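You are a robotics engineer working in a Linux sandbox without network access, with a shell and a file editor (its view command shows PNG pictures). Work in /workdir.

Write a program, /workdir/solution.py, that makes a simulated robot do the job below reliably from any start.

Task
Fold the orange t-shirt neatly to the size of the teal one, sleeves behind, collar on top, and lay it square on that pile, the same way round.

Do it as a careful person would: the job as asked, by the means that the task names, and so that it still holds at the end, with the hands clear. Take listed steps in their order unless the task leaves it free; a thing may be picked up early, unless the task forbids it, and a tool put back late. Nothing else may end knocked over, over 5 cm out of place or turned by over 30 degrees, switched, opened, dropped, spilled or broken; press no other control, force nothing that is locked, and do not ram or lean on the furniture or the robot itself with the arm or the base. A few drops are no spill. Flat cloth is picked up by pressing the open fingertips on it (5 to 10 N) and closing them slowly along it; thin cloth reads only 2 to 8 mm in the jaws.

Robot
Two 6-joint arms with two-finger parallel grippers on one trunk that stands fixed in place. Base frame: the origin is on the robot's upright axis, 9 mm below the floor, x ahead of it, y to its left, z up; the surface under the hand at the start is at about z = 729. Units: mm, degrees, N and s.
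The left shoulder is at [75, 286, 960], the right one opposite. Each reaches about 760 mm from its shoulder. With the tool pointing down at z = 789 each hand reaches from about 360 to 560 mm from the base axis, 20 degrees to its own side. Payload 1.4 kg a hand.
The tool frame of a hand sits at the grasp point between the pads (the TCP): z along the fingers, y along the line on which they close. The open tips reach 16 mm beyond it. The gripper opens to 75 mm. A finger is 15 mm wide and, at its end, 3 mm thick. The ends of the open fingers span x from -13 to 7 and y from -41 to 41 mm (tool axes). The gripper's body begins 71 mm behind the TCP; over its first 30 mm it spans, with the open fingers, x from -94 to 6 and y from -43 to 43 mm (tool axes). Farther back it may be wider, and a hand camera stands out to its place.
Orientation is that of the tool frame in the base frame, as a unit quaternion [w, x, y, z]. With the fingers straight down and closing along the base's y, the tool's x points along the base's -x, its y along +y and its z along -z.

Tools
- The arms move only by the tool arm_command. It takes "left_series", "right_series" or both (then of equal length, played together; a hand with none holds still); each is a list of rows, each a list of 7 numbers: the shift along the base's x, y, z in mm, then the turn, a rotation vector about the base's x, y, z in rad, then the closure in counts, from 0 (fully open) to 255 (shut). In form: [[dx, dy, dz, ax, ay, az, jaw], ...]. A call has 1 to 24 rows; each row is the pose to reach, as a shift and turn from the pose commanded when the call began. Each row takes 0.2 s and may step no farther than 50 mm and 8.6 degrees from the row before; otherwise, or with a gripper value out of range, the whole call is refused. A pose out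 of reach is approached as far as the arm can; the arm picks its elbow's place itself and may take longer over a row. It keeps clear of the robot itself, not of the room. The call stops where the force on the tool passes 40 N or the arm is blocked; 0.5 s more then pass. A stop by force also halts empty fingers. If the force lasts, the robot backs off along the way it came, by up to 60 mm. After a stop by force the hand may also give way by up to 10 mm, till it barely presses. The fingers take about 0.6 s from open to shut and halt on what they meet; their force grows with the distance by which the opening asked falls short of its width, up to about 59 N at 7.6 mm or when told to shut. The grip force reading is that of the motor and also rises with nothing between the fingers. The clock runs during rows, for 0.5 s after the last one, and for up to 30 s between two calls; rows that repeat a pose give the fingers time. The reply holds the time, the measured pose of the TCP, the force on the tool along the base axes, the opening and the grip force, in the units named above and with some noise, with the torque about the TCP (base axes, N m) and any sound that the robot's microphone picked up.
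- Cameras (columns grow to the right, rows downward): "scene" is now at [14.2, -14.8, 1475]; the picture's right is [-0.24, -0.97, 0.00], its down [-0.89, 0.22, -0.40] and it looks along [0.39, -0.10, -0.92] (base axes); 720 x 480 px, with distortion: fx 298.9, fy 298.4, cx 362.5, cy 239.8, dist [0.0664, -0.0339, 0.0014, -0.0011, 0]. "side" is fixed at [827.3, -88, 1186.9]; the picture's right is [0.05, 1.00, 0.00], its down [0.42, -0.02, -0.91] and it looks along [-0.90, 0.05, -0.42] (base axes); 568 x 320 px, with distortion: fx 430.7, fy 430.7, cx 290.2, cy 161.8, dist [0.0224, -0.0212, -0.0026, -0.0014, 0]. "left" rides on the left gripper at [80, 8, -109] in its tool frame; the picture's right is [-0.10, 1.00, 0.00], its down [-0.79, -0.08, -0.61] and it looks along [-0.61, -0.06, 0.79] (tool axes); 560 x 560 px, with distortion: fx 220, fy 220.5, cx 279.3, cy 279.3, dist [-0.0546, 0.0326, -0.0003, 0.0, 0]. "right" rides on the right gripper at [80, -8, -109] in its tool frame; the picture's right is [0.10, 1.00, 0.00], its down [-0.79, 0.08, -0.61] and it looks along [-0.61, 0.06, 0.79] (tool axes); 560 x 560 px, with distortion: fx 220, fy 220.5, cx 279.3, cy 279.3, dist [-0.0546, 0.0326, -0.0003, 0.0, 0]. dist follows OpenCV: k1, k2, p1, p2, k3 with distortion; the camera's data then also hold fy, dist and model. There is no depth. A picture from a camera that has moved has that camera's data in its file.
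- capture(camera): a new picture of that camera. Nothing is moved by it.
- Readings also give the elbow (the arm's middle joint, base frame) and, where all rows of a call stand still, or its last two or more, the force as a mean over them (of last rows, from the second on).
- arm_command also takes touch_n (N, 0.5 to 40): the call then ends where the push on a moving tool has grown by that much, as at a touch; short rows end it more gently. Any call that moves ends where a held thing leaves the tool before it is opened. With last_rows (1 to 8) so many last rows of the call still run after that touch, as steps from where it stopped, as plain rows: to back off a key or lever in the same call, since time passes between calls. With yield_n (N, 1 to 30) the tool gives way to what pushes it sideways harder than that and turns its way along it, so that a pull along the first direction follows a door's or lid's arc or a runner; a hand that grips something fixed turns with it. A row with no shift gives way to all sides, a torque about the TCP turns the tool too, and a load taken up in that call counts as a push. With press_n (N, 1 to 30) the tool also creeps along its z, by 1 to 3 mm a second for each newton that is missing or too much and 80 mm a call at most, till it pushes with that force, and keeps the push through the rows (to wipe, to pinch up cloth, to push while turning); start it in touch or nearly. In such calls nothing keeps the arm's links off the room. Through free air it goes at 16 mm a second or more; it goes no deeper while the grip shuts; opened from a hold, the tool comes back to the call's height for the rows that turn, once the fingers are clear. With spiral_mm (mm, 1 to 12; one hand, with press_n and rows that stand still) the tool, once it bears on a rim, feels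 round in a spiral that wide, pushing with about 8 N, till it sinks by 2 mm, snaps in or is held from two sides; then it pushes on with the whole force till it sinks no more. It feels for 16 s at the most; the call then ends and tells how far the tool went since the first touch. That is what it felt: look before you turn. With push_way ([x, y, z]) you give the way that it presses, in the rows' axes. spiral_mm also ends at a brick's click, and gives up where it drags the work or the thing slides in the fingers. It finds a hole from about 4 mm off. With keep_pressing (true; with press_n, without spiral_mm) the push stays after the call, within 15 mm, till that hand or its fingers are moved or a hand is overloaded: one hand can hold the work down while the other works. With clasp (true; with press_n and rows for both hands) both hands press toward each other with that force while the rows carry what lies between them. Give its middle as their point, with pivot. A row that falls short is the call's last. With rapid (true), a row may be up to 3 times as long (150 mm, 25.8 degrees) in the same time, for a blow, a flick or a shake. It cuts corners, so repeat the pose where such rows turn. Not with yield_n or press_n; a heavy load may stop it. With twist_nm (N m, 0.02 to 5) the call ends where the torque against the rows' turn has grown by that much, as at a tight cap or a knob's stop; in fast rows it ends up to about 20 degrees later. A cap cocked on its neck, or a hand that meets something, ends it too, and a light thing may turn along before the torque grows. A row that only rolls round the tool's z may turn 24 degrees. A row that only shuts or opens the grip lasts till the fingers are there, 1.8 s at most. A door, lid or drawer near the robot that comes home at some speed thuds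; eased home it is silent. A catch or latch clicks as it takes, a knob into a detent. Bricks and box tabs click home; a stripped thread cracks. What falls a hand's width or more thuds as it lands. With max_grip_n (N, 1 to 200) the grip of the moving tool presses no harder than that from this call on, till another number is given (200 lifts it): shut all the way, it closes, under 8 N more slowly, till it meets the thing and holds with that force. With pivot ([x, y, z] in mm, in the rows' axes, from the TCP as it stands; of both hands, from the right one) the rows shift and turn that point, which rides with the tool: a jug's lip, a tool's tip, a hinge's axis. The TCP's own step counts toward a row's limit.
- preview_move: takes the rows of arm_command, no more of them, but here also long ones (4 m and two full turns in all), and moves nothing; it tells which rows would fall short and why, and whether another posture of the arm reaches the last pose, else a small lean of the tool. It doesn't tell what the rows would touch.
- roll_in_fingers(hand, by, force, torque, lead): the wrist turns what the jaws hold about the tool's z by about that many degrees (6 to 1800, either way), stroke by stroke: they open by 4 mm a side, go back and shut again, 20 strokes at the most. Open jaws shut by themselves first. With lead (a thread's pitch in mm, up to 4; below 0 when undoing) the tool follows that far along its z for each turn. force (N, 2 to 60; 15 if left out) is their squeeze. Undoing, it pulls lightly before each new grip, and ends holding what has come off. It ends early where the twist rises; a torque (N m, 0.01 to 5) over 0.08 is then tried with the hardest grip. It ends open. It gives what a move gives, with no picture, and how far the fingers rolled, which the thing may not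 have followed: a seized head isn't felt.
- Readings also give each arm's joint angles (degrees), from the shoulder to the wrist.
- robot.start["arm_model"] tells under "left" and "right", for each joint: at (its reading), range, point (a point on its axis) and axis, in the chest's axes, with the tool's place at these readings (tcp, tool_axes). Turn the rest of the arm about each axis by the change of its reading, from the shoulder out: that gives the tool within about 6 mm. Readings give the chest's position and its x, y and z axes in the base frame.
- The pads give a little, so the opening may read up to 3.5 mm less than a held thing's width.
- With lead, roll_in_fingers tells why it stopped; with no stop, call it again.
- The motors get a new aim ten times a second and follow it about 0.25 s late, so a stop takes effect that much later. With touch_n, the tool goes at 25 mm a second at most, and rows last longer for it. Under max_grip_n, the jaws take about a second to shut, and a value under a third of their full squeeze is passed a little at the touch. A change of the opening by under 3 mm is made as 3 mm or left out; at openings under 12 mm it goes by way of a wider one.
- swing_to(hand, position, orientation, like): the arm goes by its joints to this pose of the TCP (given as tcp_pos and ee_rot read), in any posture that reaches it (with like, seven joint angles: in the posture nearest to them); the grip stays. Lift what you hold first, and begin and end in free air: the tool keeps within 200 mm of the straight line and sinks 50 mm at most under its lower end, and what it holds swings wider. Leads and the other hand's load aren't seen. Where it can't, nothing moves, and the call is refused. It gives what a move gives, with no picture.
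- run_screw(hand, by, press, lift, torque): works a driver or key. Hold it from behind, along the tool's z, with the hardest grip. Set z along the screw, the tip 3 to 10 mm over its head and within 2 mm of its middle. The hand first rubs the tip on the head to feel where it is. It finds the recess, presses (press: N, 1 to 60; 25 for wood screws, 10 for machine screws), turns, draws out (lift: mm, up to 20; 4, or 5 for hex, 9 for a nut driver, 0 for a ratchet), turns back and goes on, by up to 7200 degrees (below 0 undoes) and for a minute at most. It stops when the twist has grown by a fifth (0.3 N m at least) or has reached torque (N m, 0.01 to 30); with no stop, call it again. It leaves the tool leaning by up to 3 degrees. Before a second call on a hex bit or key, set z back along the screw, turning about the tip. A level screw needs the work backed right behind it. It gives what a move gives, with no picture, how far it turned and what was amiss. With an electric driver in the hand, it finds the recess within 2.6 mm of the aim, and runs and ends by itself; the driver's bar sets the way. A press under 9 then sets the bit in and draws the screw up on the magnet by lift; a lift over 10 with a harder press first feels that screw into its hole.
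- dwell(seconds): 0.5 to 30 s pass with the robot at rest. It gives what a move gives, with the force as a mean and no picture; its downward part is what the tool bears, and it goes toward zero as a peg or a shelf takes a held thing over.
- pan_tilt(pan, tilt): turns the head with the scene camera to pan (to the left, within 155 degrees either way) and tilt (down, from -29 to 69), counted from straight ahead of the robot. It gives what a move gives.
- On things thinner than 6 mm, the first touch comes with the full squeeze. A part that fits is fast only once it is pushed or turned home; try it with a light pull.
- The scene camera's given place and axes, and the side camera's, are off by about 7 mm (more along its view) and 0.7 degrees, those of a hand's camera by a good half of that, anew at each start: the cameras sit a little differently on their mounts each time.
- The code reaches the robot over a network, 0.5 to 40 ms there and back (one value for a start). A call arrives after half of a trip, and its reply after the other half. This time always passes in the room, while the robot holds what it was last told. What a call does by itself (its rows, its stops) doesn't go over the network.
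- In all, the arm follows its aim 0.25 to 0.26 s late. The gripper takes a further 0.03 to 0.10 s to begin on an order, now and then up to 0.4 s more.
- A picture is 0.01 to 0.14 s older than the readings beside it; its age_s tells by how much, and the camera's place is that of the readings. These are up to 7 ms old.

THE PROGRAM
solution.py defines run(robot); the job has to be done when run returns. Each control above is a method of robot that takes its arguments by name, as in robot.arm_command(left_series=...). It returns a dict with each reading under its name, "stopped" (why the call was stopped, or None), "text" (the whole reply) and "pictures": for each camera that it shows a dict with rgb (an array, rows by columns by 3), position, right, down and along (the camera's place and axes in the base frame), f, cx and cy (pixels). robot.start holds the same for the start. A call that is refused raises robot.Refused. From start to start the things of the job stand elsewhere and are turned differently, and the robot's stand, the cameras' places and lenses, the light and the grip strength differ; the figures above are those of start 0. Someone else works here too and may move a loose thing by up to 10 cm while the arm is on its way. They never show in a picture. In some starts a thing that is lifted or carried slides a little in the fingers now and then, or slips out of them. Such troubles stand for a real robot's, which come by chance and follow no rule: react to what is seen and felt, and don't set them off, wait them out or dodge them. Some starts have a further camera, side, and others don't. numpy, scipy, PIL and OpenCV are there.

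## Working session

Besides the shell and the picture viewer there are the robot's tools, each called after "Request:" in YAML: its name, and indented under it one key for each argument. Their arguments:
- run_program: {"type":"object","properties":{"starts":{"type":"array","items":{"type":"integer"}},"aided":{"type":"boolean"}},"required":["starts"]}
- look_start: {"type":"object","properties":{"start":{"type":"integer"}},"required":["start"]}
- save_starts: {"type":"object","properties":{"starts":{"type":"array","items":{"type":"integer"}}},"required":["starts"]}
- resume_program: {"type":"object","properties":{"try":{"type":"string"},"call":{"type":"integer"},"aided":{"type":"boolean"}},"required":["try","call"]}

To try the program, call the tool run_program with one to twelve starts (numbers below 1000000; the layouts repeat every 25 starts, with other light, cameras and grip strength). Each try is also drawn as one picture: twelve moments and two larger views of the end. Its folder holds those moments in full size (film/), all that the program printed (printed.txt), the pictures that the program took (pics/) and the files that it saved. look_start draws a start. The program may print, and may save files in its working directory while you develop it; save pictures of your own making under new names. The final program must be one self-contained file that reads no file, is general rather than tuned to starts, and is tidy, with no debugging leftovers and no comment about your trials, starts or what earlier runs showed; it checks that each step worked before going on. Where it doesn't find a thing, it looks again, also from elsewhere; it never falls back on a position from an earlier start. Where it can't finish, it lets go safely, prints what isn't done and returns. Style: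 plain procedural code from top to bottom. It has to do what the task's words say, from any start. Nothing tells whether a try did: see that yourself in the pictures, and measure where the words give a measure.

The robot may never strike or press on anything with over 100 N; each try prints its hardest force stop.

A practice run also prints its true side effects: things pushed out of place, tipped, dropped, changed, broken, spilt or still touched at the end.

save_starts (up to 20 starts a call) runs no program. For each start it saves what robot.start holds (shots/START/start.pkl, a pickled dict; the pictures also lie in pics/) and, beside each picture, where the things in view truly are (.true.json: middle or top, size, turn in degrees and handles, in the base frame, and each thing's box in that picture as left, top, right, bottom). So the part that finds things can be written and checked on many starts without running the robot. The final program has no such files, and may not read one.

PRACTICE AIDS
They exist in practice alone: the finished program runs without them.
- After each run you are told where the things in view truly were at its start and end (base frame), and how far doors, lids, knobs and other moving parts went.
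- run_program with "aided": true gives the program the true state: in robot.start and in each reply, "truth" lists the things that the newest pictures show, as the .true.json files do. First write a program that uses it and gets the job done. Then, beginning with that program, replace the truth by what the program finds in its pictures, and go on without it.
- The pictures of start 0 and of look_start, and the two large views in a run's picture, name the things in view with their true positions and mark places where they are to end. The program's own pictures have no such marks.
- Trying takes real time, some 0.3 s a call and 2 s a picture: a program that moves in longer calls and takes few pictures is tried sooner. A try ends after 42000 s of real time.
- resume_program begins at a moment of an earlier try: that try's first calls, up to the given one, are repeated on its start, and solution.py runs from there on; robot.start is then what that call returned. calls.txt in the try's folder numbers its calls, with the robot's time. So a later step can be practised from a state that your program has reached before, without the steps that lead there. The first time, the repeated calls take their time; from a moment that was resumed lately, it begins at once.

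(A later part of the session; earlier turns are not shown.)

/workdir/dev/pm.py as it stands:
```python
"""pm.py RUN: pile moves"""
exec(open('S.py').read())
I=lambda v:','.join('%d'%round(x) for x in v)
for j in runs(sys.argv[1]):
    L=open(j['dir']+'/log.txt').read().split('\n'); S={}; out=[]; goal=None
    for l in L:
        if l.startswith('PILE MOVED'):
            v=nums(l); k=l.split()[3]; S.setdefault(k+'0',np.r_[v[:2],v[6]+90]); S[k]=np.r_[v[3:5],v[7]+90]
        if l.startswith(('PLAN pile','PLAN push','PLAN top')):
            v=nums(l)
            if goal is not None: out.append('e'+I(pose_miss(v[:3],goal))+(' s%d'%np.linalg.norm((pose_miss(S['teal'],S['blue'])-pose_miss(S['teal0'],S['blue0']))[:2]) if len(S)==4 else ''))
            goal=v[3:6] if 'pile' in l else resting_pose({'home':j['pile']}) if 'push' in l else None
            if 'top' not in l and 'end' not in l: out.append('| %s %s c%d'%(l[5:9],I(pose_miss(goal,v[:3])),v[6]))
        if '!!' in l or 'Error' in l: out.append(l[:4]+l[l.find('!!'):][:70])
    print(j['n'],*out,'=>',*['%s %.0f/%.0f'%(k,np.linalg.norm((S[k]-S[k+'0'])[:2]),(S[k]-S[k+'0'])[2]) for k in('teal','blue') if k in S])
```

```bash
cd /workdir/dev && cat e_fold.py
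```

```text
# ---------------------------------------------------------------- folding the sides
# The shirt hangs by the corners of its hem and its top is laid down. One hand, the keeper, holds on to its corner;
# the other takes the shoulder on that side. Laid face down by these two, that side falls over the back.
# A lay with the hands in the same order as before turns the shirt over; so it is laid until that brings the back up.
# In both lays the first of the hands is on the pose's left; side is 1 if that one is the keeper, else -1.

COLLAR_LAY = [(130, 490), (55, 420), (-50, 380), (-150, 330), (-240, 272), (-310, 220)]
SIDE_LAY = [(420, 405), (70, 50), (35, 18), (0, 12)]
SIDE_SPAN = 372.0  # from the hem's corner to the grip on the shoulder
SHOULDER_GRIP = 99.0  # from the middle line
KEEPER_REST = np.array([185.0, -300.0, 130.0])
FRONT, UNCLEAR, BACK = 1, 0, -1  # which face of the shirt is up


def arc(start, end, rise):
    """A route over which an edge is turned from one point (u, v) to another."""
    turns = np.linspace(0, np.pi, 7)[1:]
    return np.c_[start + np.outer(1 - np.cos(turns), np.subtract(end, start)) / 2, 14 + rise * over(np.sin(turns)) ** 1.6]


def turn_over(job, grips, pose, routes, onward):
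    """Carries an edge over and lets go of it while moving onward, which uncurls it. False if it was lost before."""
    rots = {hand: rot for hand, (_, rot) in grips.items()}
    done = follow(job, pose, routes, rots, [28] * len(routes["left"]))
    if done:
        set_gap(job, HANDS, 24)
        follow(job, pose, {hand: route[-1] + onward + np.outer([0, 40], UP) for hand, route in routes.items()}, rots, [15, 25])
    let_go(job, HANDS, 24)
    return done


def plan_lays(job):
    """For each order of the hands and each keeper: the cost and the best pose of the collar's lay, and of the side's."""
    if job["plans"]:
        return job["plans"]
    collar_lays, side_lays = {}, {}
    top = np.r_[every([-170, -60, 60, 170], [0, -120]), every([-120, 0, 120], [70, -200])]
    body = np.r_[every([-225, -120, -15, 90, 190], [5, 100, 190, 280]), [(-165, 350), (-90, 320)]]
    askew_to_camera = over(abs((LAY_POSES[:, :2] * way(LAY_POSES[:, 2] + 90)).sum(-1)), 40)
    top_cost = 4 * ground_cost(job, top) + 1.5 * askew_to_camera
    for side in (1, -1):
        body_cost = 6 * ground_cost(job, body * [side, 1]) + 2 * over(
            50, outside_box(placed((-side * 150, 410), LAY_POSES), job["pile"], PILE_SIZE))
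        for hands in itertools.permutations(HANDS):
            keeper, other = hands[::side]
            cost = (top_cost + 0.7 * route_cost(side_by_side(hands, SHIRT_WIDTH, COLLAR_LAY))
                    + 2 * route_cost({keeper: [KEEPER_REST * [side, 1, 1]], other: [(side * SHOULDER_GRIP, -50)]}))
            collar_lays[hands, keeper] = cost.min(), LAY_POSES[cost.argmin()]
            cost = (body_cost + route_cost(side_by_side(hands, SIDE_SPAN, SIDE_LAY[::3]))
                    + 2 * route_cost({keeper: [(side * 160, 270)], other: [(-side * 155, 330)]}))
            side_lays[hands, keeper] = cost.min(), LAY_POSES[cost.argmin()]
    job["plans"] = collar_lays, side_lays
    return job["plans"]


def choose_side_lay(job, hands, keeper, face):
    """After this lay of the collar: the cost, the hands' order and the pose of the side's lay, and the face then up.

    The cloth lies smoothest after a second lay, with fresh grips, away from the robot.
    """
    choices = []
    for order, next_face, penalty in ((hands, -face, 130), (hands[::-1], face, 80)):
        cost, pose = plan_lays(job)[1][order, keeper]
        choices.append((cost + penalty * (next_face == BACK) + 60 * (order == HANDS), order, pose, next_face))
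    return cheapest(choices)


def choose_collar_lay(job, wished):
    """The cost, the hands' order (as wished, if that goes well), the keeper and the pose of the collar's lay."""
    return cheapest((cost + 2 * over(cost, 250) + choose_side_lay(job, hands, keeper, FRONT)[0] + 150 * (hands != wished),
                     hands, keeper, pose) for (hands, keeper), (cost, pose) in plan_lays(job)[0].items())


def lay_collar(job, grips, span):
    """Lays the shirt's top down. Gives the hands' order, the keeper, the pose and the face that is up; or None."""
    wished = tuple(grips)
    for attempt in range(2):
        _, hands, keeper, pose = choose_collar_lay(job, wished)
        upright = turned_grips(grips, hands, pose)
        splayed = {hand: turned(at(way(pose[2]), 0), tilt) @ upright[hand] for hand, tilt in zip(hands, (-25, 25))}
        if not (follow(job, pose, side_by_side(hands, span, COLLAR_LAY[:1]), upright, [45])
                and follow(job, pose, side_by_side(hands, span, COLLAR_LAY[1:]), splayed, [35, 40, 40, 40, 35])):
            set_down(job)
            return None
        outline, picture = see_shirt(job)
        neck, width, misfit = find_neck(outline, pose)
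        mark = collar_mark(picture, neck, job["table_z"] + 6)
        print("PLAN collar %.0f w%.0f m%.2f" % (misfit, width, mark), np.r_[placed([0, -100], neck), neck[2]], local(neck[:2], pose), pose, keeper)
        if misfit < 60 and 72 < width < 116 and not 0.4 < mark < 0.5:
            return hands, keeper, pose, FRONT if mark > 0.45 else BACK
        if attempt > 0 and misfit < 105:
            return hands, keeper, pose, UNCLEAR
        carry(job, {hand: [(above(job, tip_of(job["aim"][hand]), 490), upright[hand])] for hand in HANDS}, [55])
        wished = hands[::-1] if mark < 0.4 else hands
    lay_open(job, grips, span)
    return None


def shoulder_spot(job, outline, neck, side):
    """The place on the shoulder where its side is to fold, and the heading to close along."""
    u = side * SHOULDER_GRIP
    return placed([u, np.clip(edge_along(outline, neck, u, True), -55, -10) - bite(job) - 4], neck), neck[2] + 90


def take_shoulder(job, hand, side, pose):
    """Pinches the shoulder of the top that was laid at this pose. Gives the grip, or None."""
    for _ in range(4):
        outline, _ = see_shirt(job)
        neck, width, cost = find_neck(outline, pose)
        print("PLAN neck %.0f w%.0f" % (cost, width), np.r_[placed([0, -100], neck), neck[2]], local(neck[:2], pose))
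        cost, grips = choose_grips(job, {hand: shoulder_spot(job, outline, neck, side)}, 2.0)
        if cost < OUT_OF_REACH and pinch(job, grips, 42):
            return grips[hand]
    return None


def lay_side(job, grips, hands, side, pose):
    """Lifts the shirt by hem corner and shoulder, lays it flat and turns that corner in. False if a hand lost it."""
    apart = over(SIDE_SPAN - 20, np.linalg.norm(grips["left"][0] - grips["right"][0])) / 2
    raised = {hand: [(above(job, place + [0, SIDE[hand] * min(apart, out)], max(height, height_of(job, hand))), rot)
                     for out, height in ((0, 60), (30, 190), (50, 330))] for hand, (place, rot) in grips.items()}
    rots, corner = turned_grips(grips, hands, pose), np.array([side * SIDE_SPAN / 2, 0])
    done = (carry(job, raised, [35, 55, 55])
            and follow(job, pose, side_by_side(hands, SIDE_SPAN, SIDE_LAY[:1]), rots, [45])
            and follow(job, pose, side_by_side(hands, SIDE_SPAN, SIDE_LAY[1:]), rots, [65, 30, 20])
            and follow(job, pose, {hands[::side][0]: arc(corner, corner + [-side * 2, 98], 48)}, rots, [25] * 6))
    if done:
        let_go(job, HANDS, 34)
    else:
        set_down(job)
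    return done


def measure_half_folded(outline, side, pose):
    """Of the shirt as the side's lay leaves it: the neck's pose, or None; how far from the middle line the fold runs."""
    expected = np.r_[placed([-side * 230, 90], pose), pose[2] - side * 95]
    neck, _, misfit = find_neck(outline, expected, NECK_MARKS[side * NECK_MARKS[:, 0] > -70])
    corner = outline[np.argmax(local(outline, neck) @ [side, -1])]
    neck[2] = heading(neck[:2] - corner + side * SHIRT_WIDTH / 2 * way(neck[2] + 90))
    fold = -(side * sides_at(outline, neck, [-70, -130, -190, -370])).min(1)
    print("PLAN S1 %.0f" % misfit, np.r_[placed([side * 60, -210], neck), neck[2]], fold, local(corner, neck))
    return (neck if misfit < 60 and local(corner, neck)[1] < 45 - SHIRT_LENGTH else None), fold


def take_open_side(job, hands, side, pose):
    """Pinches the hem's corner and the shoulder on the side that lies open. Gives the grips, or None."""
    keeper, other = hands[::side]
    for _ in range(3):
        outline, _ = see_shirt(job)
        neck, _ = measure_half_folded(outline, side, pose)
        if neck is None:
            break
        inward = neck[2] - side * 45
        corner = farthest(outline, inward + 180) + (bite(job) + 8) * way(inward)
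        cost, grips = choose_grips(job, {keeper: (corner, inward), other: shoulder_spot(job, outline, neck, side)}, 1.0)
        if cost < OUT_OF_REACH and pinch(job, grips, 42):
            return grips
    return None


def fold_first_side(job, grips, hands, keeper, pose, face):
    """Lays the shirt face down with one side over its back. Gives the hands' order, the side and the pose; or None."""
    side = 1 if hands[0] == keeper else -1
    rest, rots = KEEPER_REST * [side, 1, 1], turned_grips(grips, hands, pose)
    let_go(job, [OTHER[keeper]])
    shoulder = follow(job, pose, {keeper: [rest]}, rots, [40]) and take_shoulder(job, OTHER[keeper], side, pose)
    if not shoulder:
        set_down(job)
        return None
    grips = {keeper: (placed(rest, pose), rots[keeper]), OTHER[keeper]: shoulder}
    _, order, pose, face = choose_side_lay(job, hands, keeper, face)
    hands, side, flap_on_top = order, 1 if order[0] == keeper else -1, order == hands
    for lays in range(1, 6):
        if not grips or not lay_side(job, grips, hands, side, pose):
            break
        outline, picture = see_shirt(job)
        neck, fold = measure_half_folded(outline, side, pose)
        if neck is not None:
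            print("PLAN face", face, collar_mark(picture, neck, job["table_z"] + 6))
            if collar_mark(picture, neck, job["table_z"] + 6) > (0.6 if face == BACK else 0.45):
                face = FRONT
            elif face == BACK and flap_on_top and (76 if lays < 3 else 68) < fold[:3].mean() < 106:
                return hands, side, pose
        face, flap_on_top = BACK if face == FRONT else FRONT, True
        grips = lays < 5 and take_open_side(job, hands, side, pose)
        job["down"] = None if grips else pose[2]
    return None


def fold_second_side(job, hands, side, pose):
    """Turns the other sleeve and side over the back. Gives the heading of the collar, or None."""
    keeper, other = hands[::side]
    for _ in range(3):
        outline, _ = see_shirt(job)
        neck, first_fold = measure_half_folded(outline, side, pose)
        if neck is None:
            break
        points = local(outline, neck) * [side, 1]
        tip, corner = (points[np.argmax(points @ outward)] for outward in ([1, 0.45], [1, -1]))
        starts = {other: tip - bite(job) * np.array([1.4, 0.8]), keeper: corner - bite(job) * np.array([1.4, -1.0])}
        folds = {other: np.clip(192 - first_fold[:3].mean(), 92, 114), keeper: np.clip(186 - first_fold[3], 94, 112)}
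        cost, grips = choose_grips(job, {hand: (placed(start * [side, 1], neck), neck[2] + 90)
                                         for hand, start in starts.items()}, 0.3)
        if cost < OUT_OF_REACH and pinch(job, grips, 42):
            routes = {hand: arc((u, v), (2 * folds[hand] - u, v), 0.85 * (u - folds[hand])) * [side, 1, 1]
                      for hand, (u, v) in starts.items()}
            return neck[2] if turn_over(job, grips, neck, routes, [-side * 45, 0, 8]) else None
    return None


# ---------------------------------------------------------------- folding in half

HALF_SPAN = 120.0
HALF_LINE = -234.0  # the grips on the shoulders are mirrored in this line
HALF_FOLD = np.array([(0.04, 52), (0.16, 112), (0.34, 147), (0.56, 140), (0.79, 91), (0.95, 43), (1, 30)])  # share, height
STRIP_MARKS = [(0, -85), (0, -335)]  # where the strip is pressed to slide it
STRIP_MIDDLE, FOLDED_MIDDLE = (0, -210), (0, -345)


def measure_strip(outline, collar):
    """The pose of the strip's collar end, in line with the middles of both its ends; None if it is no neat strip."""
    lengthwise = heading(np.linalg.eigh(np.cov(outline.T))[1][:, 1])
    pose = np.r_[outline.mean(0), collar + wrap(2 * (lengthwise - collar)) / 2]
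    levels = np.array([-395.0, -370, -345, -110, -85, -60])
    for _ in range(3):
        pose[:2] = placed([0, local(outline, pose)[:, 1].max()], pose)
        slope, offset = np.polyfit(levels, sides_at(outline, pose, levels).mean(1), 1)
        pose = np.r_[placed([offset, 0], pose), pose[2] + np.degrees(np.arctan(slope))]
    width, length = np.ptp(local(outline, pose), axis=0)
    print("PLAN strip %.0f %.0f" % (width, length), np.r_[placed([0, -210], pose), pose[2]], np.ptp(sides_at(outline, pose, np.arange(-60, -401, -40)), axis=1))
    waist = np.ptp(sides_at(outline, pose, [-140, -200, -260]), axis=1).mean()
    return pose if waist > 148 and width < 210 and abs(length - SHIRT_LENGTH) < 35 else None


def between(start, goal, share, pivot=(0.0, 0.0)):
    """The pose part of the way to the goal, if the point pivot of the frame goes straight."""
    angle = start[..., 2] + share * wrap(goal[..., 2] - start[..., 2])
    middle = (1 - share) * placed(pivot, start) + share * placed(pivot, goal)
    origin = placed(np.negative(pivot), np.concatenate([middle, angle[..., None]], -1))
    return np.concatenate([origin, angle[..., None]], -1)


def pressing_rots(job, hand, mark, poses):
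    """The cost and the orientations in which a hand stays on a point of the cloth as this passes through poses."""
    places = placed(mark, poses)
    turns = np.round((poses[:, 2] - poses[0, 2]) / 5).astype(int)
    order = np.array([np.roll(np.arange(len(GRIP_ROTS)).reshape(-1, 72), -turn, 1) for turn in turns])
    costs = np.array([pressing_cost(job, hand, place)[picks] for place, picks in zip(places, order)])
    total = costs.min(1).mean(0) + 0.1 * abs(wrap(2 * (GRIP_YAWS[:72] - poses[0, 2])))
    yaw = total.argmin()
    return total[yaw], [GRIP_ROTS[picks[cost[:, yaw].argmin(), yaw]] for picks, cost in zip(order, costs)]


def slide(job, marks, poses, height=8, push=0.3):
    """Presses open fingertips on points of a folded shirt and slides it, as it lies, through the poses."""
    waypoints = {}
    for hand, mark in marks.items():
        places, rots = placed(mark, poses), pressing_rots(job, hand, mark, poses)[1]
        ground = ground_at(job, places[0])
        waypoints[hand] = ([(above(job, places[0], ground + height + 32), rots[0])]
                           + [(above(job, place, ground + height) - push * give_of(hand, place), rot)
                              for place, rot in zip(places, rots)]
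                           + [(above(job, places[-1], ground + rise), rots[-1]) for rise in (6, 40, 130)])
    grips = {hand: (points[0][0][:2], points[0][1]) for hand, points in waypoints.items()}
    if hover(job, grips, 75) and carry(job, waypoints, [40, 10] + [15] * (len(poses) - 1) + [1 + 3 * push, 18, 50]):
        park(job)
    else:
        let_go(job, marks, 75)


def plan_half_fold(job, strip):
    """The best pose of the strip for carrying its collar away from the robot, and where the hands press to slide it."""
    marks = dict(zip(HANDS, sorted(STRIP_MARKS, key=lambda mark: -heading(placed(mark, strip)))))
    footprint = every([-95, 0, 95], np.linspace(0, -440, 5))
    berth, _, side = plan_draw(job)
    cost = (route_cost(side_by_side(HANDS[::-1], HALF_SPAN, [(-38, 0), (-425, 30), (-470, 30)]), 116)
            + 0.5 * route_cost({hand: [(*mark, 0)] for hand, mark in marks.items()}, 140)
            + 0.5 * abs(wrap(LAY_POSES[:, 2] - 180)) + 10 * over(abs(wrap(LAY_POSES[:, 2] - strip[2])), 125)
            + 0.15 * np.linalg.norm(placed(FOLDED_MIDDLE, LAY_POSES) - placed(BESIDE_PILE * [side, 1], berth), axis=-1)
            + sum(8 * over(15, free_room(job, placed((u, 0), LAY_POSES))) for u in (-70, 70)))
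    for share, weight in ((0.25, 2), (0.5, 2), (0.75, 2), (1, 6)):
        cost += weight * ground_cost(job, footprint, between(strip, LAY_POSES, share, STRIP_MIDDLE))
    return LAY_POSES[cost.argmin()], marks


def fold_in_half(job, collar):
    """Slides the strip to where both hands have room and folds it in half. Gives the collar's new heading, or None."""
    for attempt in range(6):
        outline, _ = see_shirt(job, 12)
        strip = measure_strip(outline, collar)
        if strip is None:
            break
        starts = {hand: (u, np.clip(edge_along(outline, strip, u, True), -25, -10) - bite(job) - 3)
                  for hand, u in zip(HANDS, (-HALF_SPAN / 2, HALF_SPAN / 2))}
        cost, grips = choose_grips(job, {hand: (placed(start, strip), strip[2]) for hand, start in starts.items()}, 1.0)
        outer_finger_lower = turned(at(way(strip[2] + 90), 0), 5)
        if attempt == 0 or cost > OUT_OF_REACH:
            goal, marks = plan_half_fold(job, strip)
            poses = np.array([between(strip, goal, share, STRIP_MIDDLE) for share in np.linspace(0, 1, 8)])
            slide(job, marks, poses)
            collar = poses[4, 2]
        elif pinch(job, {hand: (place, outer_finger_lower @ rot) for hand, (place, rot) in grips.items()}, 44):
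            routes = {hand: np.array([(u, v + 2 * share * (HALF_LINE - v), height) for share, height in HALF_FOLD])
                      for hand, (u, v) in starts.items()}
            return strip[2] + 180 if turn_over(job, grips, strip, routes, [0, -48, -6]) else None
    return None
```

```bash
cd /workdir/dev && cat d_steps.py; cat fake2.py
```

```text
# ---------------------------------------------------------------- getting to know the place

def search(job, find):
    """Looks for something, turning the head if it doesn't show straight ahead. Gives it and the picture."""
    for pan, tilt in [(0, 60), (-35, 60), (35, 60), (0, 45), (-70, 55), (70, 55)]:
        if job["head"] != (pan, tilt):
            job["reply"] = job["robot"].pan_tilt(pan=pan, tilt=tilt)
            job["head"] = (pan, tilt)
        picture = look(job)
        found = find(job, picture)
        if found is not None:
            break
    return found, picture


def see_pile(job):
    pile, picture = search(job, find_pile)
    if pile is None:
        raise LookupError("the pile of folded shirts was not found")
    return pile, picture


def see_shirt(job, height=6.0):
    """The outline of the shirt, taken to lie this high, and the picture. Also notes where the pile is now."""
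    outline, picture = search(job, lambda job, picture: find_shirt(job, picture, height))
    if outline is None:
        raise LookupError("the orange t-shirt was not found")
    if not shut_hands(job) and depth_in(outline, job["pile"][:2]) < -40:
        pile = find_pile(job, picture)
        if pile is not None:
            if np.linalg.norm(pile - job["pile"]) > 10:
                job["plans"] = None
            job["pile"] = pile
    return outline, picture


def feel_table(job, outline):
    """Finds the table's height by lowering a hand on a bare spot until it is held up."""
    spots = every(np.arange(320, 561, 20), np.arange(-500, 501, 20))
    room = np.minimum(free_room(job, spots), [-depth_in(outline, spot) for spot in spots])
    costs = np.array([abs(np.linalg.norm(spots - BASE[hand][:2], axis=-1) - 440) + 5 * over(100, room) for hand in HANDS])
    which, k = np.unravel_index(costs.argmin(), costs.shape)
    hand, spot = HANDS[which], spots[k]
    rot = tool_rot(heading(spot - BASE[hand][:2]), 15)
    travel(job, {hand: stance_at(above(job, spot, 140), rot, 30)})
    play(job, {hand: [stance_at(above(job, spot, height), rot, 30) for height in (100, 65, 45, 36, 28, 20, 12)]})
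    for start in range(4, -60, -16):
        play(job, {hand: [stance_at(above(job, spot, height), rot, 30) for height in (start, start - 8)]})
        reached = tip_of(measured(job, hand))[2]
        if job["reply"]["stopped"] or reached > tip_of(job["aim"][hand])[2] + 12:
            job["table_z"] = reached - 5
            break
    let_go(job, [hand])


def calibrate_camera(job, outline):
    """Finds how the scene camera sits on its mount by showing it the fingertips over the table."""
    sightings = []
    for x, y, yaw in [(400, 580, 35), (340, 350, 10), (570, 290, 0), (490, 110, 0), (310, 130, 0)]:
        places = {hand: np.array([x, SIDE[hand] * y]) for hand in HANDS}
        rots = {hand: tool_rot(SIDE[hand] * yaw, np.interp(x, [400, 570], [0, 15])) for hand in HANDS}
        high = {hand: stance_at(above(job, places[hand], 145), rots[hand], 75) for hand in HANDS}
        travel(job, high)
        picture = look(job)
        sightings += [find_fingertip(picture, *measured(job, hand), -SIDE[hand]) for hand in HANDS]
        low = {hand: stance_at(above(job, places[hand], 70), rots[hand], 75)
               for hand in HANDS if depth_in(outline, places[hand]) < -70}
        if low:
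            play(job, {hand: line(high[hand], low[hand], 3) for hand in low})
            picture = look(job)
            sightings += [find_fingertip(picture, *measured(job, hand), -SIDE[hand]) for hand in low]
            travel(job, high)
    park(job)
    tips, pixels, scores = map(np.array, zip(*sightings))
    weights = np.clip(scores - 0.5, 0, 1)[:, None]

    def misses(fix):
        return np.r_[(weights * (project(corrected(picture, fix), tips) - pixels)).ravel(),
                     fix / [6, 6, 10, 0.6, 0.6, 0.6]]

    job["camera_fix"] = least_squares(misses, np.zeros(6), loss="soft_l1").x


def survey(job):
    """Finds the pile, the table and its height."""
    for calibrated in (False, True):
        job["pile"], picture = see_pile(job)
        job["table"], job["home"] = find_table(job, picture), job["pile"]
        if not calibrated:
            outline, _ = see_shirt(job)
            feel_table(job, outline)
            calibrate_camera(job, outline)


# ---------------------------------------------------------------- spreading the shirt out

def turned_grips(grips, hands, pose):
    """The grips' orientations, set upright, once they are side by side in the pose's frame, the first on the left."""
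    first, second = (grips[hand][0] for hand in hands)
    turn = pose[2] + 90 - heading(first - second)
    return {hand: tool_rot(heading(rot[:, 1]) - 90 + turn) for hand, (_, rot) in grips.items()}


def lift_taut(job, grips, height):
    """Lifts two grips over the table and draws them apart until the cloth is taut. Gives their span, or None."""
    left, right = (grips[hand][0] for hand in HANDS)
    span = np.linalg.norm(left - right) - 15
    poses = every(np.arange(400, 561, 20), np.arange(-120, 121, 20), np.arange(-20, 21, 5))
    edge = sum(over(60 + outside_box(placed([u, 0], poses), job["table"], TABLE_SIZE)) for u in (-220, 0, 220))
    pose = poses[np.argmin(edge + np.linalg.norm((poses - [460, 0, 0]) * [1, 1, 4], axis=-1) ** 2 / 150)]
    raised = {hand: [(above(job, place, rise), rot) for rise in (60, 160)] for hand, (place, rot) in grips.items()}
    rots = turned_grips(grips, HANDS, pose)
    for hand in HANDS:
        raised[hand].append((above(job, placed([SIDE[hand] * span / 2, 0], pose), height), rots[hand]))
    holding = carry(job, raised, [35, 55, 70])
    while holding and span < 600:
        reached = np.linalg.norm(tip_of(measured(job, "left")) - tip_of(measured(job, "right")))
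        if span - reached > 22:
            return reached - 0.35 * (span - reached)
        span += 40
        rots = {hand: job["aim"][hand][1] for hand in HANDS}
        holding = follow(job, pose, {hand: [(SIDE[hand] * span / 2, 0, height)] for hand in HANDS}, rots, [40])
    return None


def trail_out(job, hand):
    """Lifts the shirt by one hand and, keeping hold, lays it drawn out so that the other hand can reach its end."""
    route = [(0, 330, 560), (0, 400, 500), (0, 40, 70), (0, 0, 40)]
    cost = (route_cost({hand: route}) + 2 * ground_cost(job, every([-50, 50], [0, 150, 300, 450]))
            + route_cost({hand: 2 * route[-1:], OTHER[hand]: [(0, 320), (0, 450)]}))
    pose = LAY_POSES[cost.argmin()]
    tip, rot = tip_of(job["aim"][hand]), tool_rot(heading(pose[:2] - BASE[hand][:2]), 15)
    rise = (*local(tip[:2], pose), max(200, height_of(job, hand)))
    job["down"] = pose[2]
    if not follow(job, pose, {hand: [rise] + route}, {hand: rot}, [50, 70, 30, 55, 25]):
        let_go(job, [hand])


def set_down(job):
    """After a slip or a stop: lays down what is still held and parks the arms."""
    holding = [hand for hand in HANDS if holds(job, hand)][:1]
    idle = [hand for hand in HANDS if hand not in holding]
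    if not holding:
        let_go(job, shut_hands(job) or HANDS)
        return
    let_go(job, idle)
    trail_out(job, holding[0])


def hanging_outline(job, span):
    """The outline of the hanging shirt: x down from the hands, y toward the left one."""
    left, right = (tip_of(measured(job, hand)) for hand in HANDS)
    middle, (drop, across) = (left + right) / 2, np.moveaxis(GRID, -1, 0)
    view = resample(look(job), middle[:2] + across[..., None] * unit(left - right)[:2], middle[2] - drop)
    mask = is_orange(view) & (drop > 0) & (drop < 430) & (abs(across) < span / 2 + 50)
    outline = largest_outline(ndimage.binary_opening(mask, iterations=8), 15000)
    return every([0, 330], [-150, 150])[[0, 1, 3, 2]] if outline is None else outline


def corner_grips(job, outline):
    """Grips on two far-apart corners, by preference on such as hung low before; or None."""
    spots = [(corner + (bite(job) + 6) * inward, heading(inward)) for corner, inward in find_corners(outline)]
    spots = [spot for spot in spots if firm_ground(job, spot[0])]
    down = np.zeros(2) if job["down"] is None else way(job["down"])

    def length(pair):
        return np.linalg.norm(pair[0][0] - pair[1][0])

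    pairs = list(itertools.combinations(spots, 2))
    pairs = [pair for pair in pairs if length(pair) > np.clip(0.75 * max(map(length, pairs)), 150, 250)]
    pairs.sort(key=lambda pair: length(pair) + max(place @ down for place, _ in pair), reverse=True)
    return next(filter(None, (grips_for(job, pair, 0.3) for pair in pairs)), None)


def lower_grips(job, outline, kept):
    """Grips on what hung lowest before the shirt was laid down, or None; and whether they may be on the hem."""
    if job["down"] is None or job["misses"] > 3:
        return None, False
    corners = lower_corners(outline, job["down"])
    if len(corners) + len(kept) != 2:
        return None, False
    if kept:
        near = outline[np.linalg.norm(outline - corners, axis=-1) < 45]
        inwards, orders = heading(near.mean(0) - corners - 3 * way(job["down"])), [[OTHER[hand] for hand in kept]]
    else:
        inwards, orders = heading(corners[0] - corners[-1]) - np.array([135, 45]), itertools.permutations(HANDS)
    spots = list(zip(corners + (bite(job) + 8) * way(inwards), inwards))
    cost, grips = cheapest(choose_grips(job, dict(zip(hands, spots)), 0.3) for hands in orders)
    if cost > OUT_OF_REACH or not all(firm_ground(job, place) for place, _ in spots):
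        return None, False
    return grips, not kept and max(bulge(outline, corners)) < 30


def plan_open_lay(job, span, outline):
    """The pose and the routes by which the hanging shirt is laid flat with its lower corners within reach."""
    drop, choices = outline[:, 0].max(), []
    profile = [(drop + 45, drop + 70), (drop + 35, drop + 25), (60, 55), (30, 18), (0, 12)]
    footprint = np.r_[outline[::len(outline) // 20 + 1], every([60, 180], [-70, 70]), [(0, span / 2), (0, -span / 2)]]
    for hands in itertools.permutations(HANDS):
        to_frame = np.array([[0, 1], [SIDE[hands[0]], 0]])
        routes = side_by_side(hands, span, profile)
        corners = 1.05 * farthest(outline, [-40, 40]) @ to_frame
        cost = (route_cost(routes) + 8 * ground_cost(job, footprint @ to_frame)
                + 2 * route_cost({hands[int(u < 0)]: [(u, v)] for u, v in corners})
                + sum(3 * over(80, free_room(job, placed(corner, LAY_POSES))) for corner in corners))
        choices.append((cost.min(), LAY_POSES[cost.argmin()], routes))
    return cheapest(choices)[1:]


def lay_open(job, grips, span):
    """Lays the hanging shirt flat. If only one corner hung low, the hand that is farther from it keeps its hold."""
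    pose, routes = plan_open_lay(job, span, hanging_outline(job, span))
    if not follow(job, pose, routes, turned_grips(grips, routes, pose), [60, 20, 50, 30, 20]):
        set_down(job)
        return
    corners, keeper = lower_corners(see_shirt(job)[0], pose[2]), None
    if len(corners) == 1:
        keeper = max(HANDS, key=lambda hand: np.linalg.norm(placed(routes[hand][-1], pose) - corners[0]))
        if job["keepers"][-2:] == [keeper, keeper]:
            keeper = OTHER[keeper]
    print("PLAN open", pose, corners.ravel(), keeper)
    job["keepers"].append(keeper)
    job["down"] = pose[2]
    let_go(job, [hand for hand in HANDS if hand != keeper])


def draw_nearer(job, outline):
    """Takes the outermost bit of the shirt that one hand can reach and trails it out between the arms."""
    middle = outline.mean(0)
    edges = sorted(outline[::8], key=lambda place: -np.linalg.norm(place - middle))
    for deeper, edge in itertools.product((6, 40), edges):
        inward = unit(middle - edge)
        place = edge + (bite(job) + deeper) * inward
        grips = firm_ground(job, place) and grips_for(job, [(place, heading(inward))], 0.3)
        if grips:
            if pinch(job, grips):
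                trail_out(job, *grips)
            return


def take_by_hem(job):
    """Lifts the shirt by its hem and gives the grips and their span; or spreads it out further and gives None."""
    outline, _ = see_shirt(job)
    print("STEP")
    kept = {hand: (tip_of(job["aim"][hand])[:2], job["aim"][hand][1]) for hand in shut_hands(job)}
    grips, by_hem = lower_grips(job, outline, kept)
    if kept and not grips:
        let_go(job, kept)
        return None
    grips = grips or corner_grips(job, outline)
    if not grips or (len(job["keepers"]) > 4 and not by_hem and not kept):
        job["keepers"] = []
        draw_nearer(job, outline)
    elif pinch(job, grips):
        grips.update(kept)
        job["down"] = None
        span = lift_taut(job, grips, 500 if by_hem else 480)
        if span is None:
            set_down(job)
        elif by_hem and 230 < span < 330:
            job["keepers"] = []
            return grips, min(span, 292)
        else:
            lay_open(job, grips, span)
    return None
"""dry run of the folding steps on a kinematic robot with synthetic outlines"""
exec(open('S.py').read())
L=pickle.load(open('layouts.pkl','rb')); _print=print
def print(*a,**k): pass
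class R:
    def __init__(r): r.p={h:(*pose_for(h,[SIDE[h]*62,0,100,70,0,0]),32) for h in HANDS}; r.reset()
    def reset(r): r.room=999; r.lim=99; r.dev=0
    def rep(r):
        d={'text':'','stopped':None}
        for h,(p,Rm,g) in r.p.items():
            x,y,z,w=Rotation.from_matrix(Rm).as_quat(); d.update({h+'_tcp_pos':p,h+'_ee_rot':[w,x,y,z],h+'_grip_width':max(g,7)})
        return d
    def arm_command(r,rapid=False,**k):
        B={h:arm_balls(h,*r.p[h][:2]) for h in HANDS}
        for h in HANDS:
            if h+'_series' in k:
                rows=np.array(k[h+'_series']); p,Rm,g=r.p[h]; Rs=Rotation.from_rotvec(rows[:,3:6]).as_matrix()@Rm
                jr=joint_room(h,p+rows[:,:3],Rs); r.lim=min(r.lim,jr.min()); B[h]=arm_balls(h,p+rows[:,:3],Rs); r.p[h]=(p+rows[-1,:3],Rs[-1],75*(1-rows[-1,6]/255))
        r.room=min(r.room,room_between(*B.values()).min()); return r.rep()
def dense(P): P=np.asarray(P,float); return np.vstack([np.linspace(a,b,int(np.linalg.norm(a-b)/2)+2)[:-1] for a,b in zip(P,np.roll(P,-1,0))])
top=[(0,-12),(29,-9),(47,0),(62,-15)]; FULL=top+[(140,-40),(252,-93),(198,-177),(150,-172),(151,-428)]; NARROW=top+[(90,-23),(84,-428)]
def shape(a,b): return np.vstack([a,np.array(b)[::-1]*[-1,1]])
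W={}
see_shirt=lambda job,h=0:(dense(placed(W["shape"],W["pose"])),None); seq=lambda *a:0
_slide=slide
def slide(job,marks,poses,push=.3):
    _slide(job,marks,poses,push); W['n']+=1 if push<1 else 10
    if push<1: W['pose']=poses[-1]
see_pile=lambda job:(job['pile'],None); look=lambda j:0; find_covered_pile=lambda j,p:j['pile']
_d=draw_onto_pile
def draw_onto_pile(job,*a): _d(job,*a); W['pose']=shifted(job['pile'],(15,15) if len(a[-1])>4 else (0,0)); return True
_cg=choose_grips
def choose_grips(*a): r=_cg(*a); W['c'].append(int(r[0])); return r
_lg=let_go
def let_go(job,hands,*a): W['t']=[int(np.degrees(np.arccos(-.99999*job['aim'][h][1][2,2]))) for h in hands]; _lg(job,hands,*a)
def rep(n): _print('| %s c%s r%.0f j%.0f'%(n,W['c'][:2],r.room,r.lim),end=' '); r.reset(); W['c']=[]
see_shirt=lambda job,h=0:(dense(placed(W["shape"],W["pose"])),{'position':np.array([14,0,1475.])}); collar_mark=lambda *a:.3
_ls=lay_side
def lay_side(job,grips,hands,side,b):
    _ls(job,grips,hands,side,b); rep('S1'+'ta'[hands!=HANDS]); W.update(shape=shape(*[FULL,NARROW][::side]),pose=np.r_[placed([-side*230,90],b),b[2]-side*95]); return True
for n in eval(sys.argv[1]):
    r=R(); job=dict(L[n],robot=r,reply=r.rep(),aim=dict(r.p),adrift=set(),misses=0,plans=None,home=L[n]['pile']); W.update(c=[],n=0)
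    _,hands,keeper,a=cheapest((cost+choose_side_lay(job,hands,keeper,FRONT)[0]+150*(hands!=HANDS),hands,keeper,pose) for (hands,keeper),(cost,pose) in plan_lays(job)[0].items())
    _print('%2d'%n,'ta'[hands!=HANDS],keeper[0],end=' ')
    grips=choose_grips(job,{h:(placed([s*145,-310],a),a[2]-s*45) for h,s in zip(hands,(1,-1))},.3)[1]; W['c']=[]
    for h in HANDS: r.p[h]=job['aim'][h]=stance_at(above(job,grips[h][0],220),grips[h][1],0)
    W.update(shape=shape(FULL,FULL),pose=np.r_[placed([0,-25],a),a[2]]); lay=fold_first_side(job,grips,hands,keeper,a,FRONT if hands==HANDS else BACK)
    col=lay and fold_second_side(job,*lay); rep('S2')
    W.update(shape=shape(NARROW,NARROW)); f=col and fold_in_half(job,W['pose'][2]); rep('H')
    if f is not None: W.update(shape=FOLDED_SHAPE,pose=np.r_[placed([0,-345],W["pose"]),f],n=0); _print(W["pose"].astype(int),end=""); _print(lay_on_pile(job,f),W['n'],end=''); push_home(job); rep('T')
    _print(flush=True)
```

```bash
cd /workdir/dev && cat x_p3.py && python3 pm.py 065 2>&1 | tail -40; cat t11.py | head -30; cat S.py
```

```text
def run(robot):
    job = {"robot": robot, "reply": robot.start, "adrift": set(), "camera_fix": np.zeros(6), "head": None,
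           "table_z": 729.0, "pile": None, "down": None, "keepers": [], "plans": None, "misses": 0}
    job["aim"] = {hand: (*measured(job, hand), 75) for hand in HANDS}
    park(job); survey(job); make_room(job)
    berth=plan_draw(job)[0]; slide_pile(job,berth,(20,20,10)); push_home(job); print('PLAN push end',job['pile'],pose_miss(job['pile'],job['home']))
376 | pile 15,106,0 c0 e-1,-6,2 s1 | push 3,-74,-2 c0 e3,1,0 s6 => teal 34/1 blue 39/2
383 | pile 15,186,0 c32 e-3,-10,-2 s1 | push -3,-150,2 c5 e0,5,-1 s4 => teal 34/2 blue 39/3
384 | pile 21,101,0 c0 e2,-5,-3 s2 | push -6,-75,3 c2 e7,3,-2 s5 => teal 38/-1 blue 41/0
388 | pile 6,149,0 c0 e0,-8,-1 s0 | push -3,-112,1 c14 e-20,10,11 s7 | push 21,-6,-11 c3 e-8,5,13 s8 => teal 34/13 blue 41/11
391 | pile 0,-160,0 c12 e-3,-2,0 s0 | push 4,162,0 c30 e0,-6,0 s13 => teal 7/1 blue 21/3
392 | pile 0,120,0 c0 e-4,-3,1 s1 | push 5,-117,-1 c1 e-2,3,-1 s8 => teal 3/0 blue 11/3
394 | pile 0,-160,0 c22 e12,4,13 s2 | pile -11,-7,-13 c21 e-9,4,7 s2 | push -9,156,-7 c39 e-1,-13,7 s49 => teal 13/6 blue 63/7
399 | pile 17,104,0 c0 e-3,-7,6 s2 | push 10,-72,-6 c1 e-7,5,6 s6 => teal 32/5 blue 38/7
exec(open('S.py').read())
fs=(['/workdir/start0/pics/000_side.png']+sorted(glob.glob('/workdir/runs/062_*/pics/*side.png'))[::-5])[:4]
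P=[loadpic(f) for f in fs]
# corners: (pic, y sign, top?, pixel in montage)
C=[(0,-1,1,101,250),(0,-1,0,113,293),(0,1,0,783,274),(0,1,1,795,231),(1,-1,1,981,251),(1,-1,0,990,273),(1,1,1,1419,174),(1,1,0,1412,195),(2,-1,1,85,693),(2,-1,0,101,736),(2,1,1,686,592),(2,1,0,677,625),(3,-1,1,1041,520),(3,-1,0,1047,554),(3,1,1,1469,823),(3,1,0,1454,854)]
def f(g): return np.concatenate([project(P[k],np.array([[g[0],s*g[1],g[2+t]]]))[0]-(np.array([x-795*(k%2),y-448*(k//2)])/1.4) for k,s,t,x,y in C])
r=least_squares(f,[150,430,790,850]); print(r.x,r.fun.std())
for j in runs('064'):
    L=open(j['dir']+'/log.txt').read().split('\n'); S={}; out=[]
    for l in L:
        if l.startswith('PILE MOVED'):
            v=nums(l); k=l.split()[3]; S.setdefault(k+'0',np.r_[v[:2],v[6]]); S[k]=np.r_[v[3:5],v[7]]
        if l.startswith(('PLAN pile','PLAN push','>> draw_onto','TRUTH')) and 'teal' in S and 'blue' in S:
            s=str((pose_miss(S['teal'],S['blue'])-pose_miss(S['teal0'],S['blue0'])).round().astype(int))
            if not out or out[-1]!=s: out.append(s)
    print(j['n'],*out,'| thick',[int(c['truth'][3]-j['table_z']-(42 if tag(c,'PLAN top') else 0)) for c in j['caps'] if tag(c,'PLAN top') or tag(c,'PLAN packet')])
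import glob,pickle,json,sys
from common import montage,save,loadpic
for f in sorted(glob.glob('/workdir/dev/[a-f]_*.py')): exec(compile(open(f).read(),f,'exec'))
np.set_printoptions(precision=1,suppress=True,linewidth=200)
def surveys():
    for d in sorted(glob.glob('/workdir/runs/015_*'),key=lambda d:int(d.split('start')[1])):
        s=pickle.load(open(d+'/survey.pkl','rb')); s['n']=int(d.split('start')[1]); s['T']={t['name']:t for t in s['truth']}
        s['table']=s['T']['orange t-shirt']['own_corners'][2][2]-1; s['p']=corrected(s['pic'],s['fix']); yield s
def upright(im,sc=1): return cv2.resize(np.ascontiguousarray(im.transpose(1,0,2)[::-1,::-1]).clip(0,255).astype(np.uint8),None,fx=sc,fy=sc,interpolation=cv2.INTER_AREA)
def cells(P): return np.round((np.asarray(P)-CORNER)/CELL).astype(np.int32)
def label(im,t): cv2.putText(im,str(t),(3,14),0,0.5,(255,255,0),3); cv2.putText(im,str(t),(3,14),0,0.5,(0,0,0),1); return im
import os
if os.path.exists('/workdir/tmp/m.png'): os.remove('/workdir/tmp/m.png')
import re
def runs(prefix):
    """parse logs: job (fix, table_z, pile, table), list of captures with the log lines following"""
    for d in sorted(glob.glob(f'/workdir/runs/{prefix}*'),key=lambda d:(d.split('_start')[0],int(d.split('start')[1]))):
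        if not os.path.exists(d+'/log.txt'): continue
        fs=[f for f in sorted(glob.glob(d+'/pics/*.png')) if not os.path.basename(f).startswith('000')]
        if not glob.glob(d+'/pics/000_*'): fs=fs[len(fs)-len(re.findall(r'^#\d+ capture',open(d+'/log.txt').read(),re.M)):]
        caps=[]; job={'n':int(d.split('start')[1]),'dir':d,'caps':caps,'camera_fix':np.zeros(6),'table_z':725.}
        for l in open(d+'/log.txt'):
            l=l.rstrip()
            if re.match(r'#\d+ capture',l):
                t=l.split(' ',3)[3] if len(l.split(' ',3))>3 else ''
                caps.append({'f':fs[len(caps)] if len(caps)<len(fs) else None,'truth':eval(t) if t.strip() else None,'lines':[],'call':int(l.split()[0][1:])})
            elif l.startswith(('None ','SURVEY ')):
                v=[float(x) for x in re.findall(r'-?\d+\.?\d*',l)]
                job.update(table_z=v[0],pile=np.array(v[1:4]),table=np.array(v[4:7]),camera_fix=np.array(v[7:13]))
            elif caps: caps[-1]['lines'].append(l)
        job['steps']=[c for c in caps if any(l.startswith('STEP') for l in c['lines'])]
        yield job
def pic(job,c): return balanced(corrected(loadpic(c['f']),job['camera_fix'])) if 'scene' in c['f'] else loadpic(c['f'])
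def plan(p,pose,half,res,z):
    u=np.arange(half[0],-half[0],-res); v=np.arange(half[1],-half[1],-res)
    return resample(p,placed(np.dstack(np.meshgrid(u,v)),pose),z).clip(0,255).astype(np.uint8)
def box(pose,size): return placed(np.array([[1,1],[1,-1],[-1,-1],[-1,1]])*np.array(size)/2,pose)
def draw_layout(j,n,polys=(),res=5):
    im=np.full((int(1000/res),int(1500/res),3),255,np.uint8); px=lambda P:np.round(np.stack([750-np.asarray(P)[...,1],950-np.asarray(P)[...,0]],-1)/res).astype(np.int32)
    cv2.fillPoly(im,[px(box(j['table'],TABLE_SIZE))],(215,215,215)); cv2.fillPoly(im,[px(placed(FOLDED_SHAPE,j['pile']))],(40,190,180))
    cv2.polylines(im,[px(box([-50,0,0],(840,400)))],True,(0,0,0))
    for h in HANDS: cv2.circle(im,px(BASE[h][:2]).tolist(),int(620/res),(140,140,255))
    for P,c in polys: cv2.polylines(im,[px(P)],True,c,1,cv2.LINE_AA)
    return label(im,n)
def nums(l): return np.array([float(x) for x in re.findall(r'-?\d+\.?\d*',l[l.index('['):])])
def tag(c,t):
    for l in c['lines']:
        if l.startswith(t): return l
```

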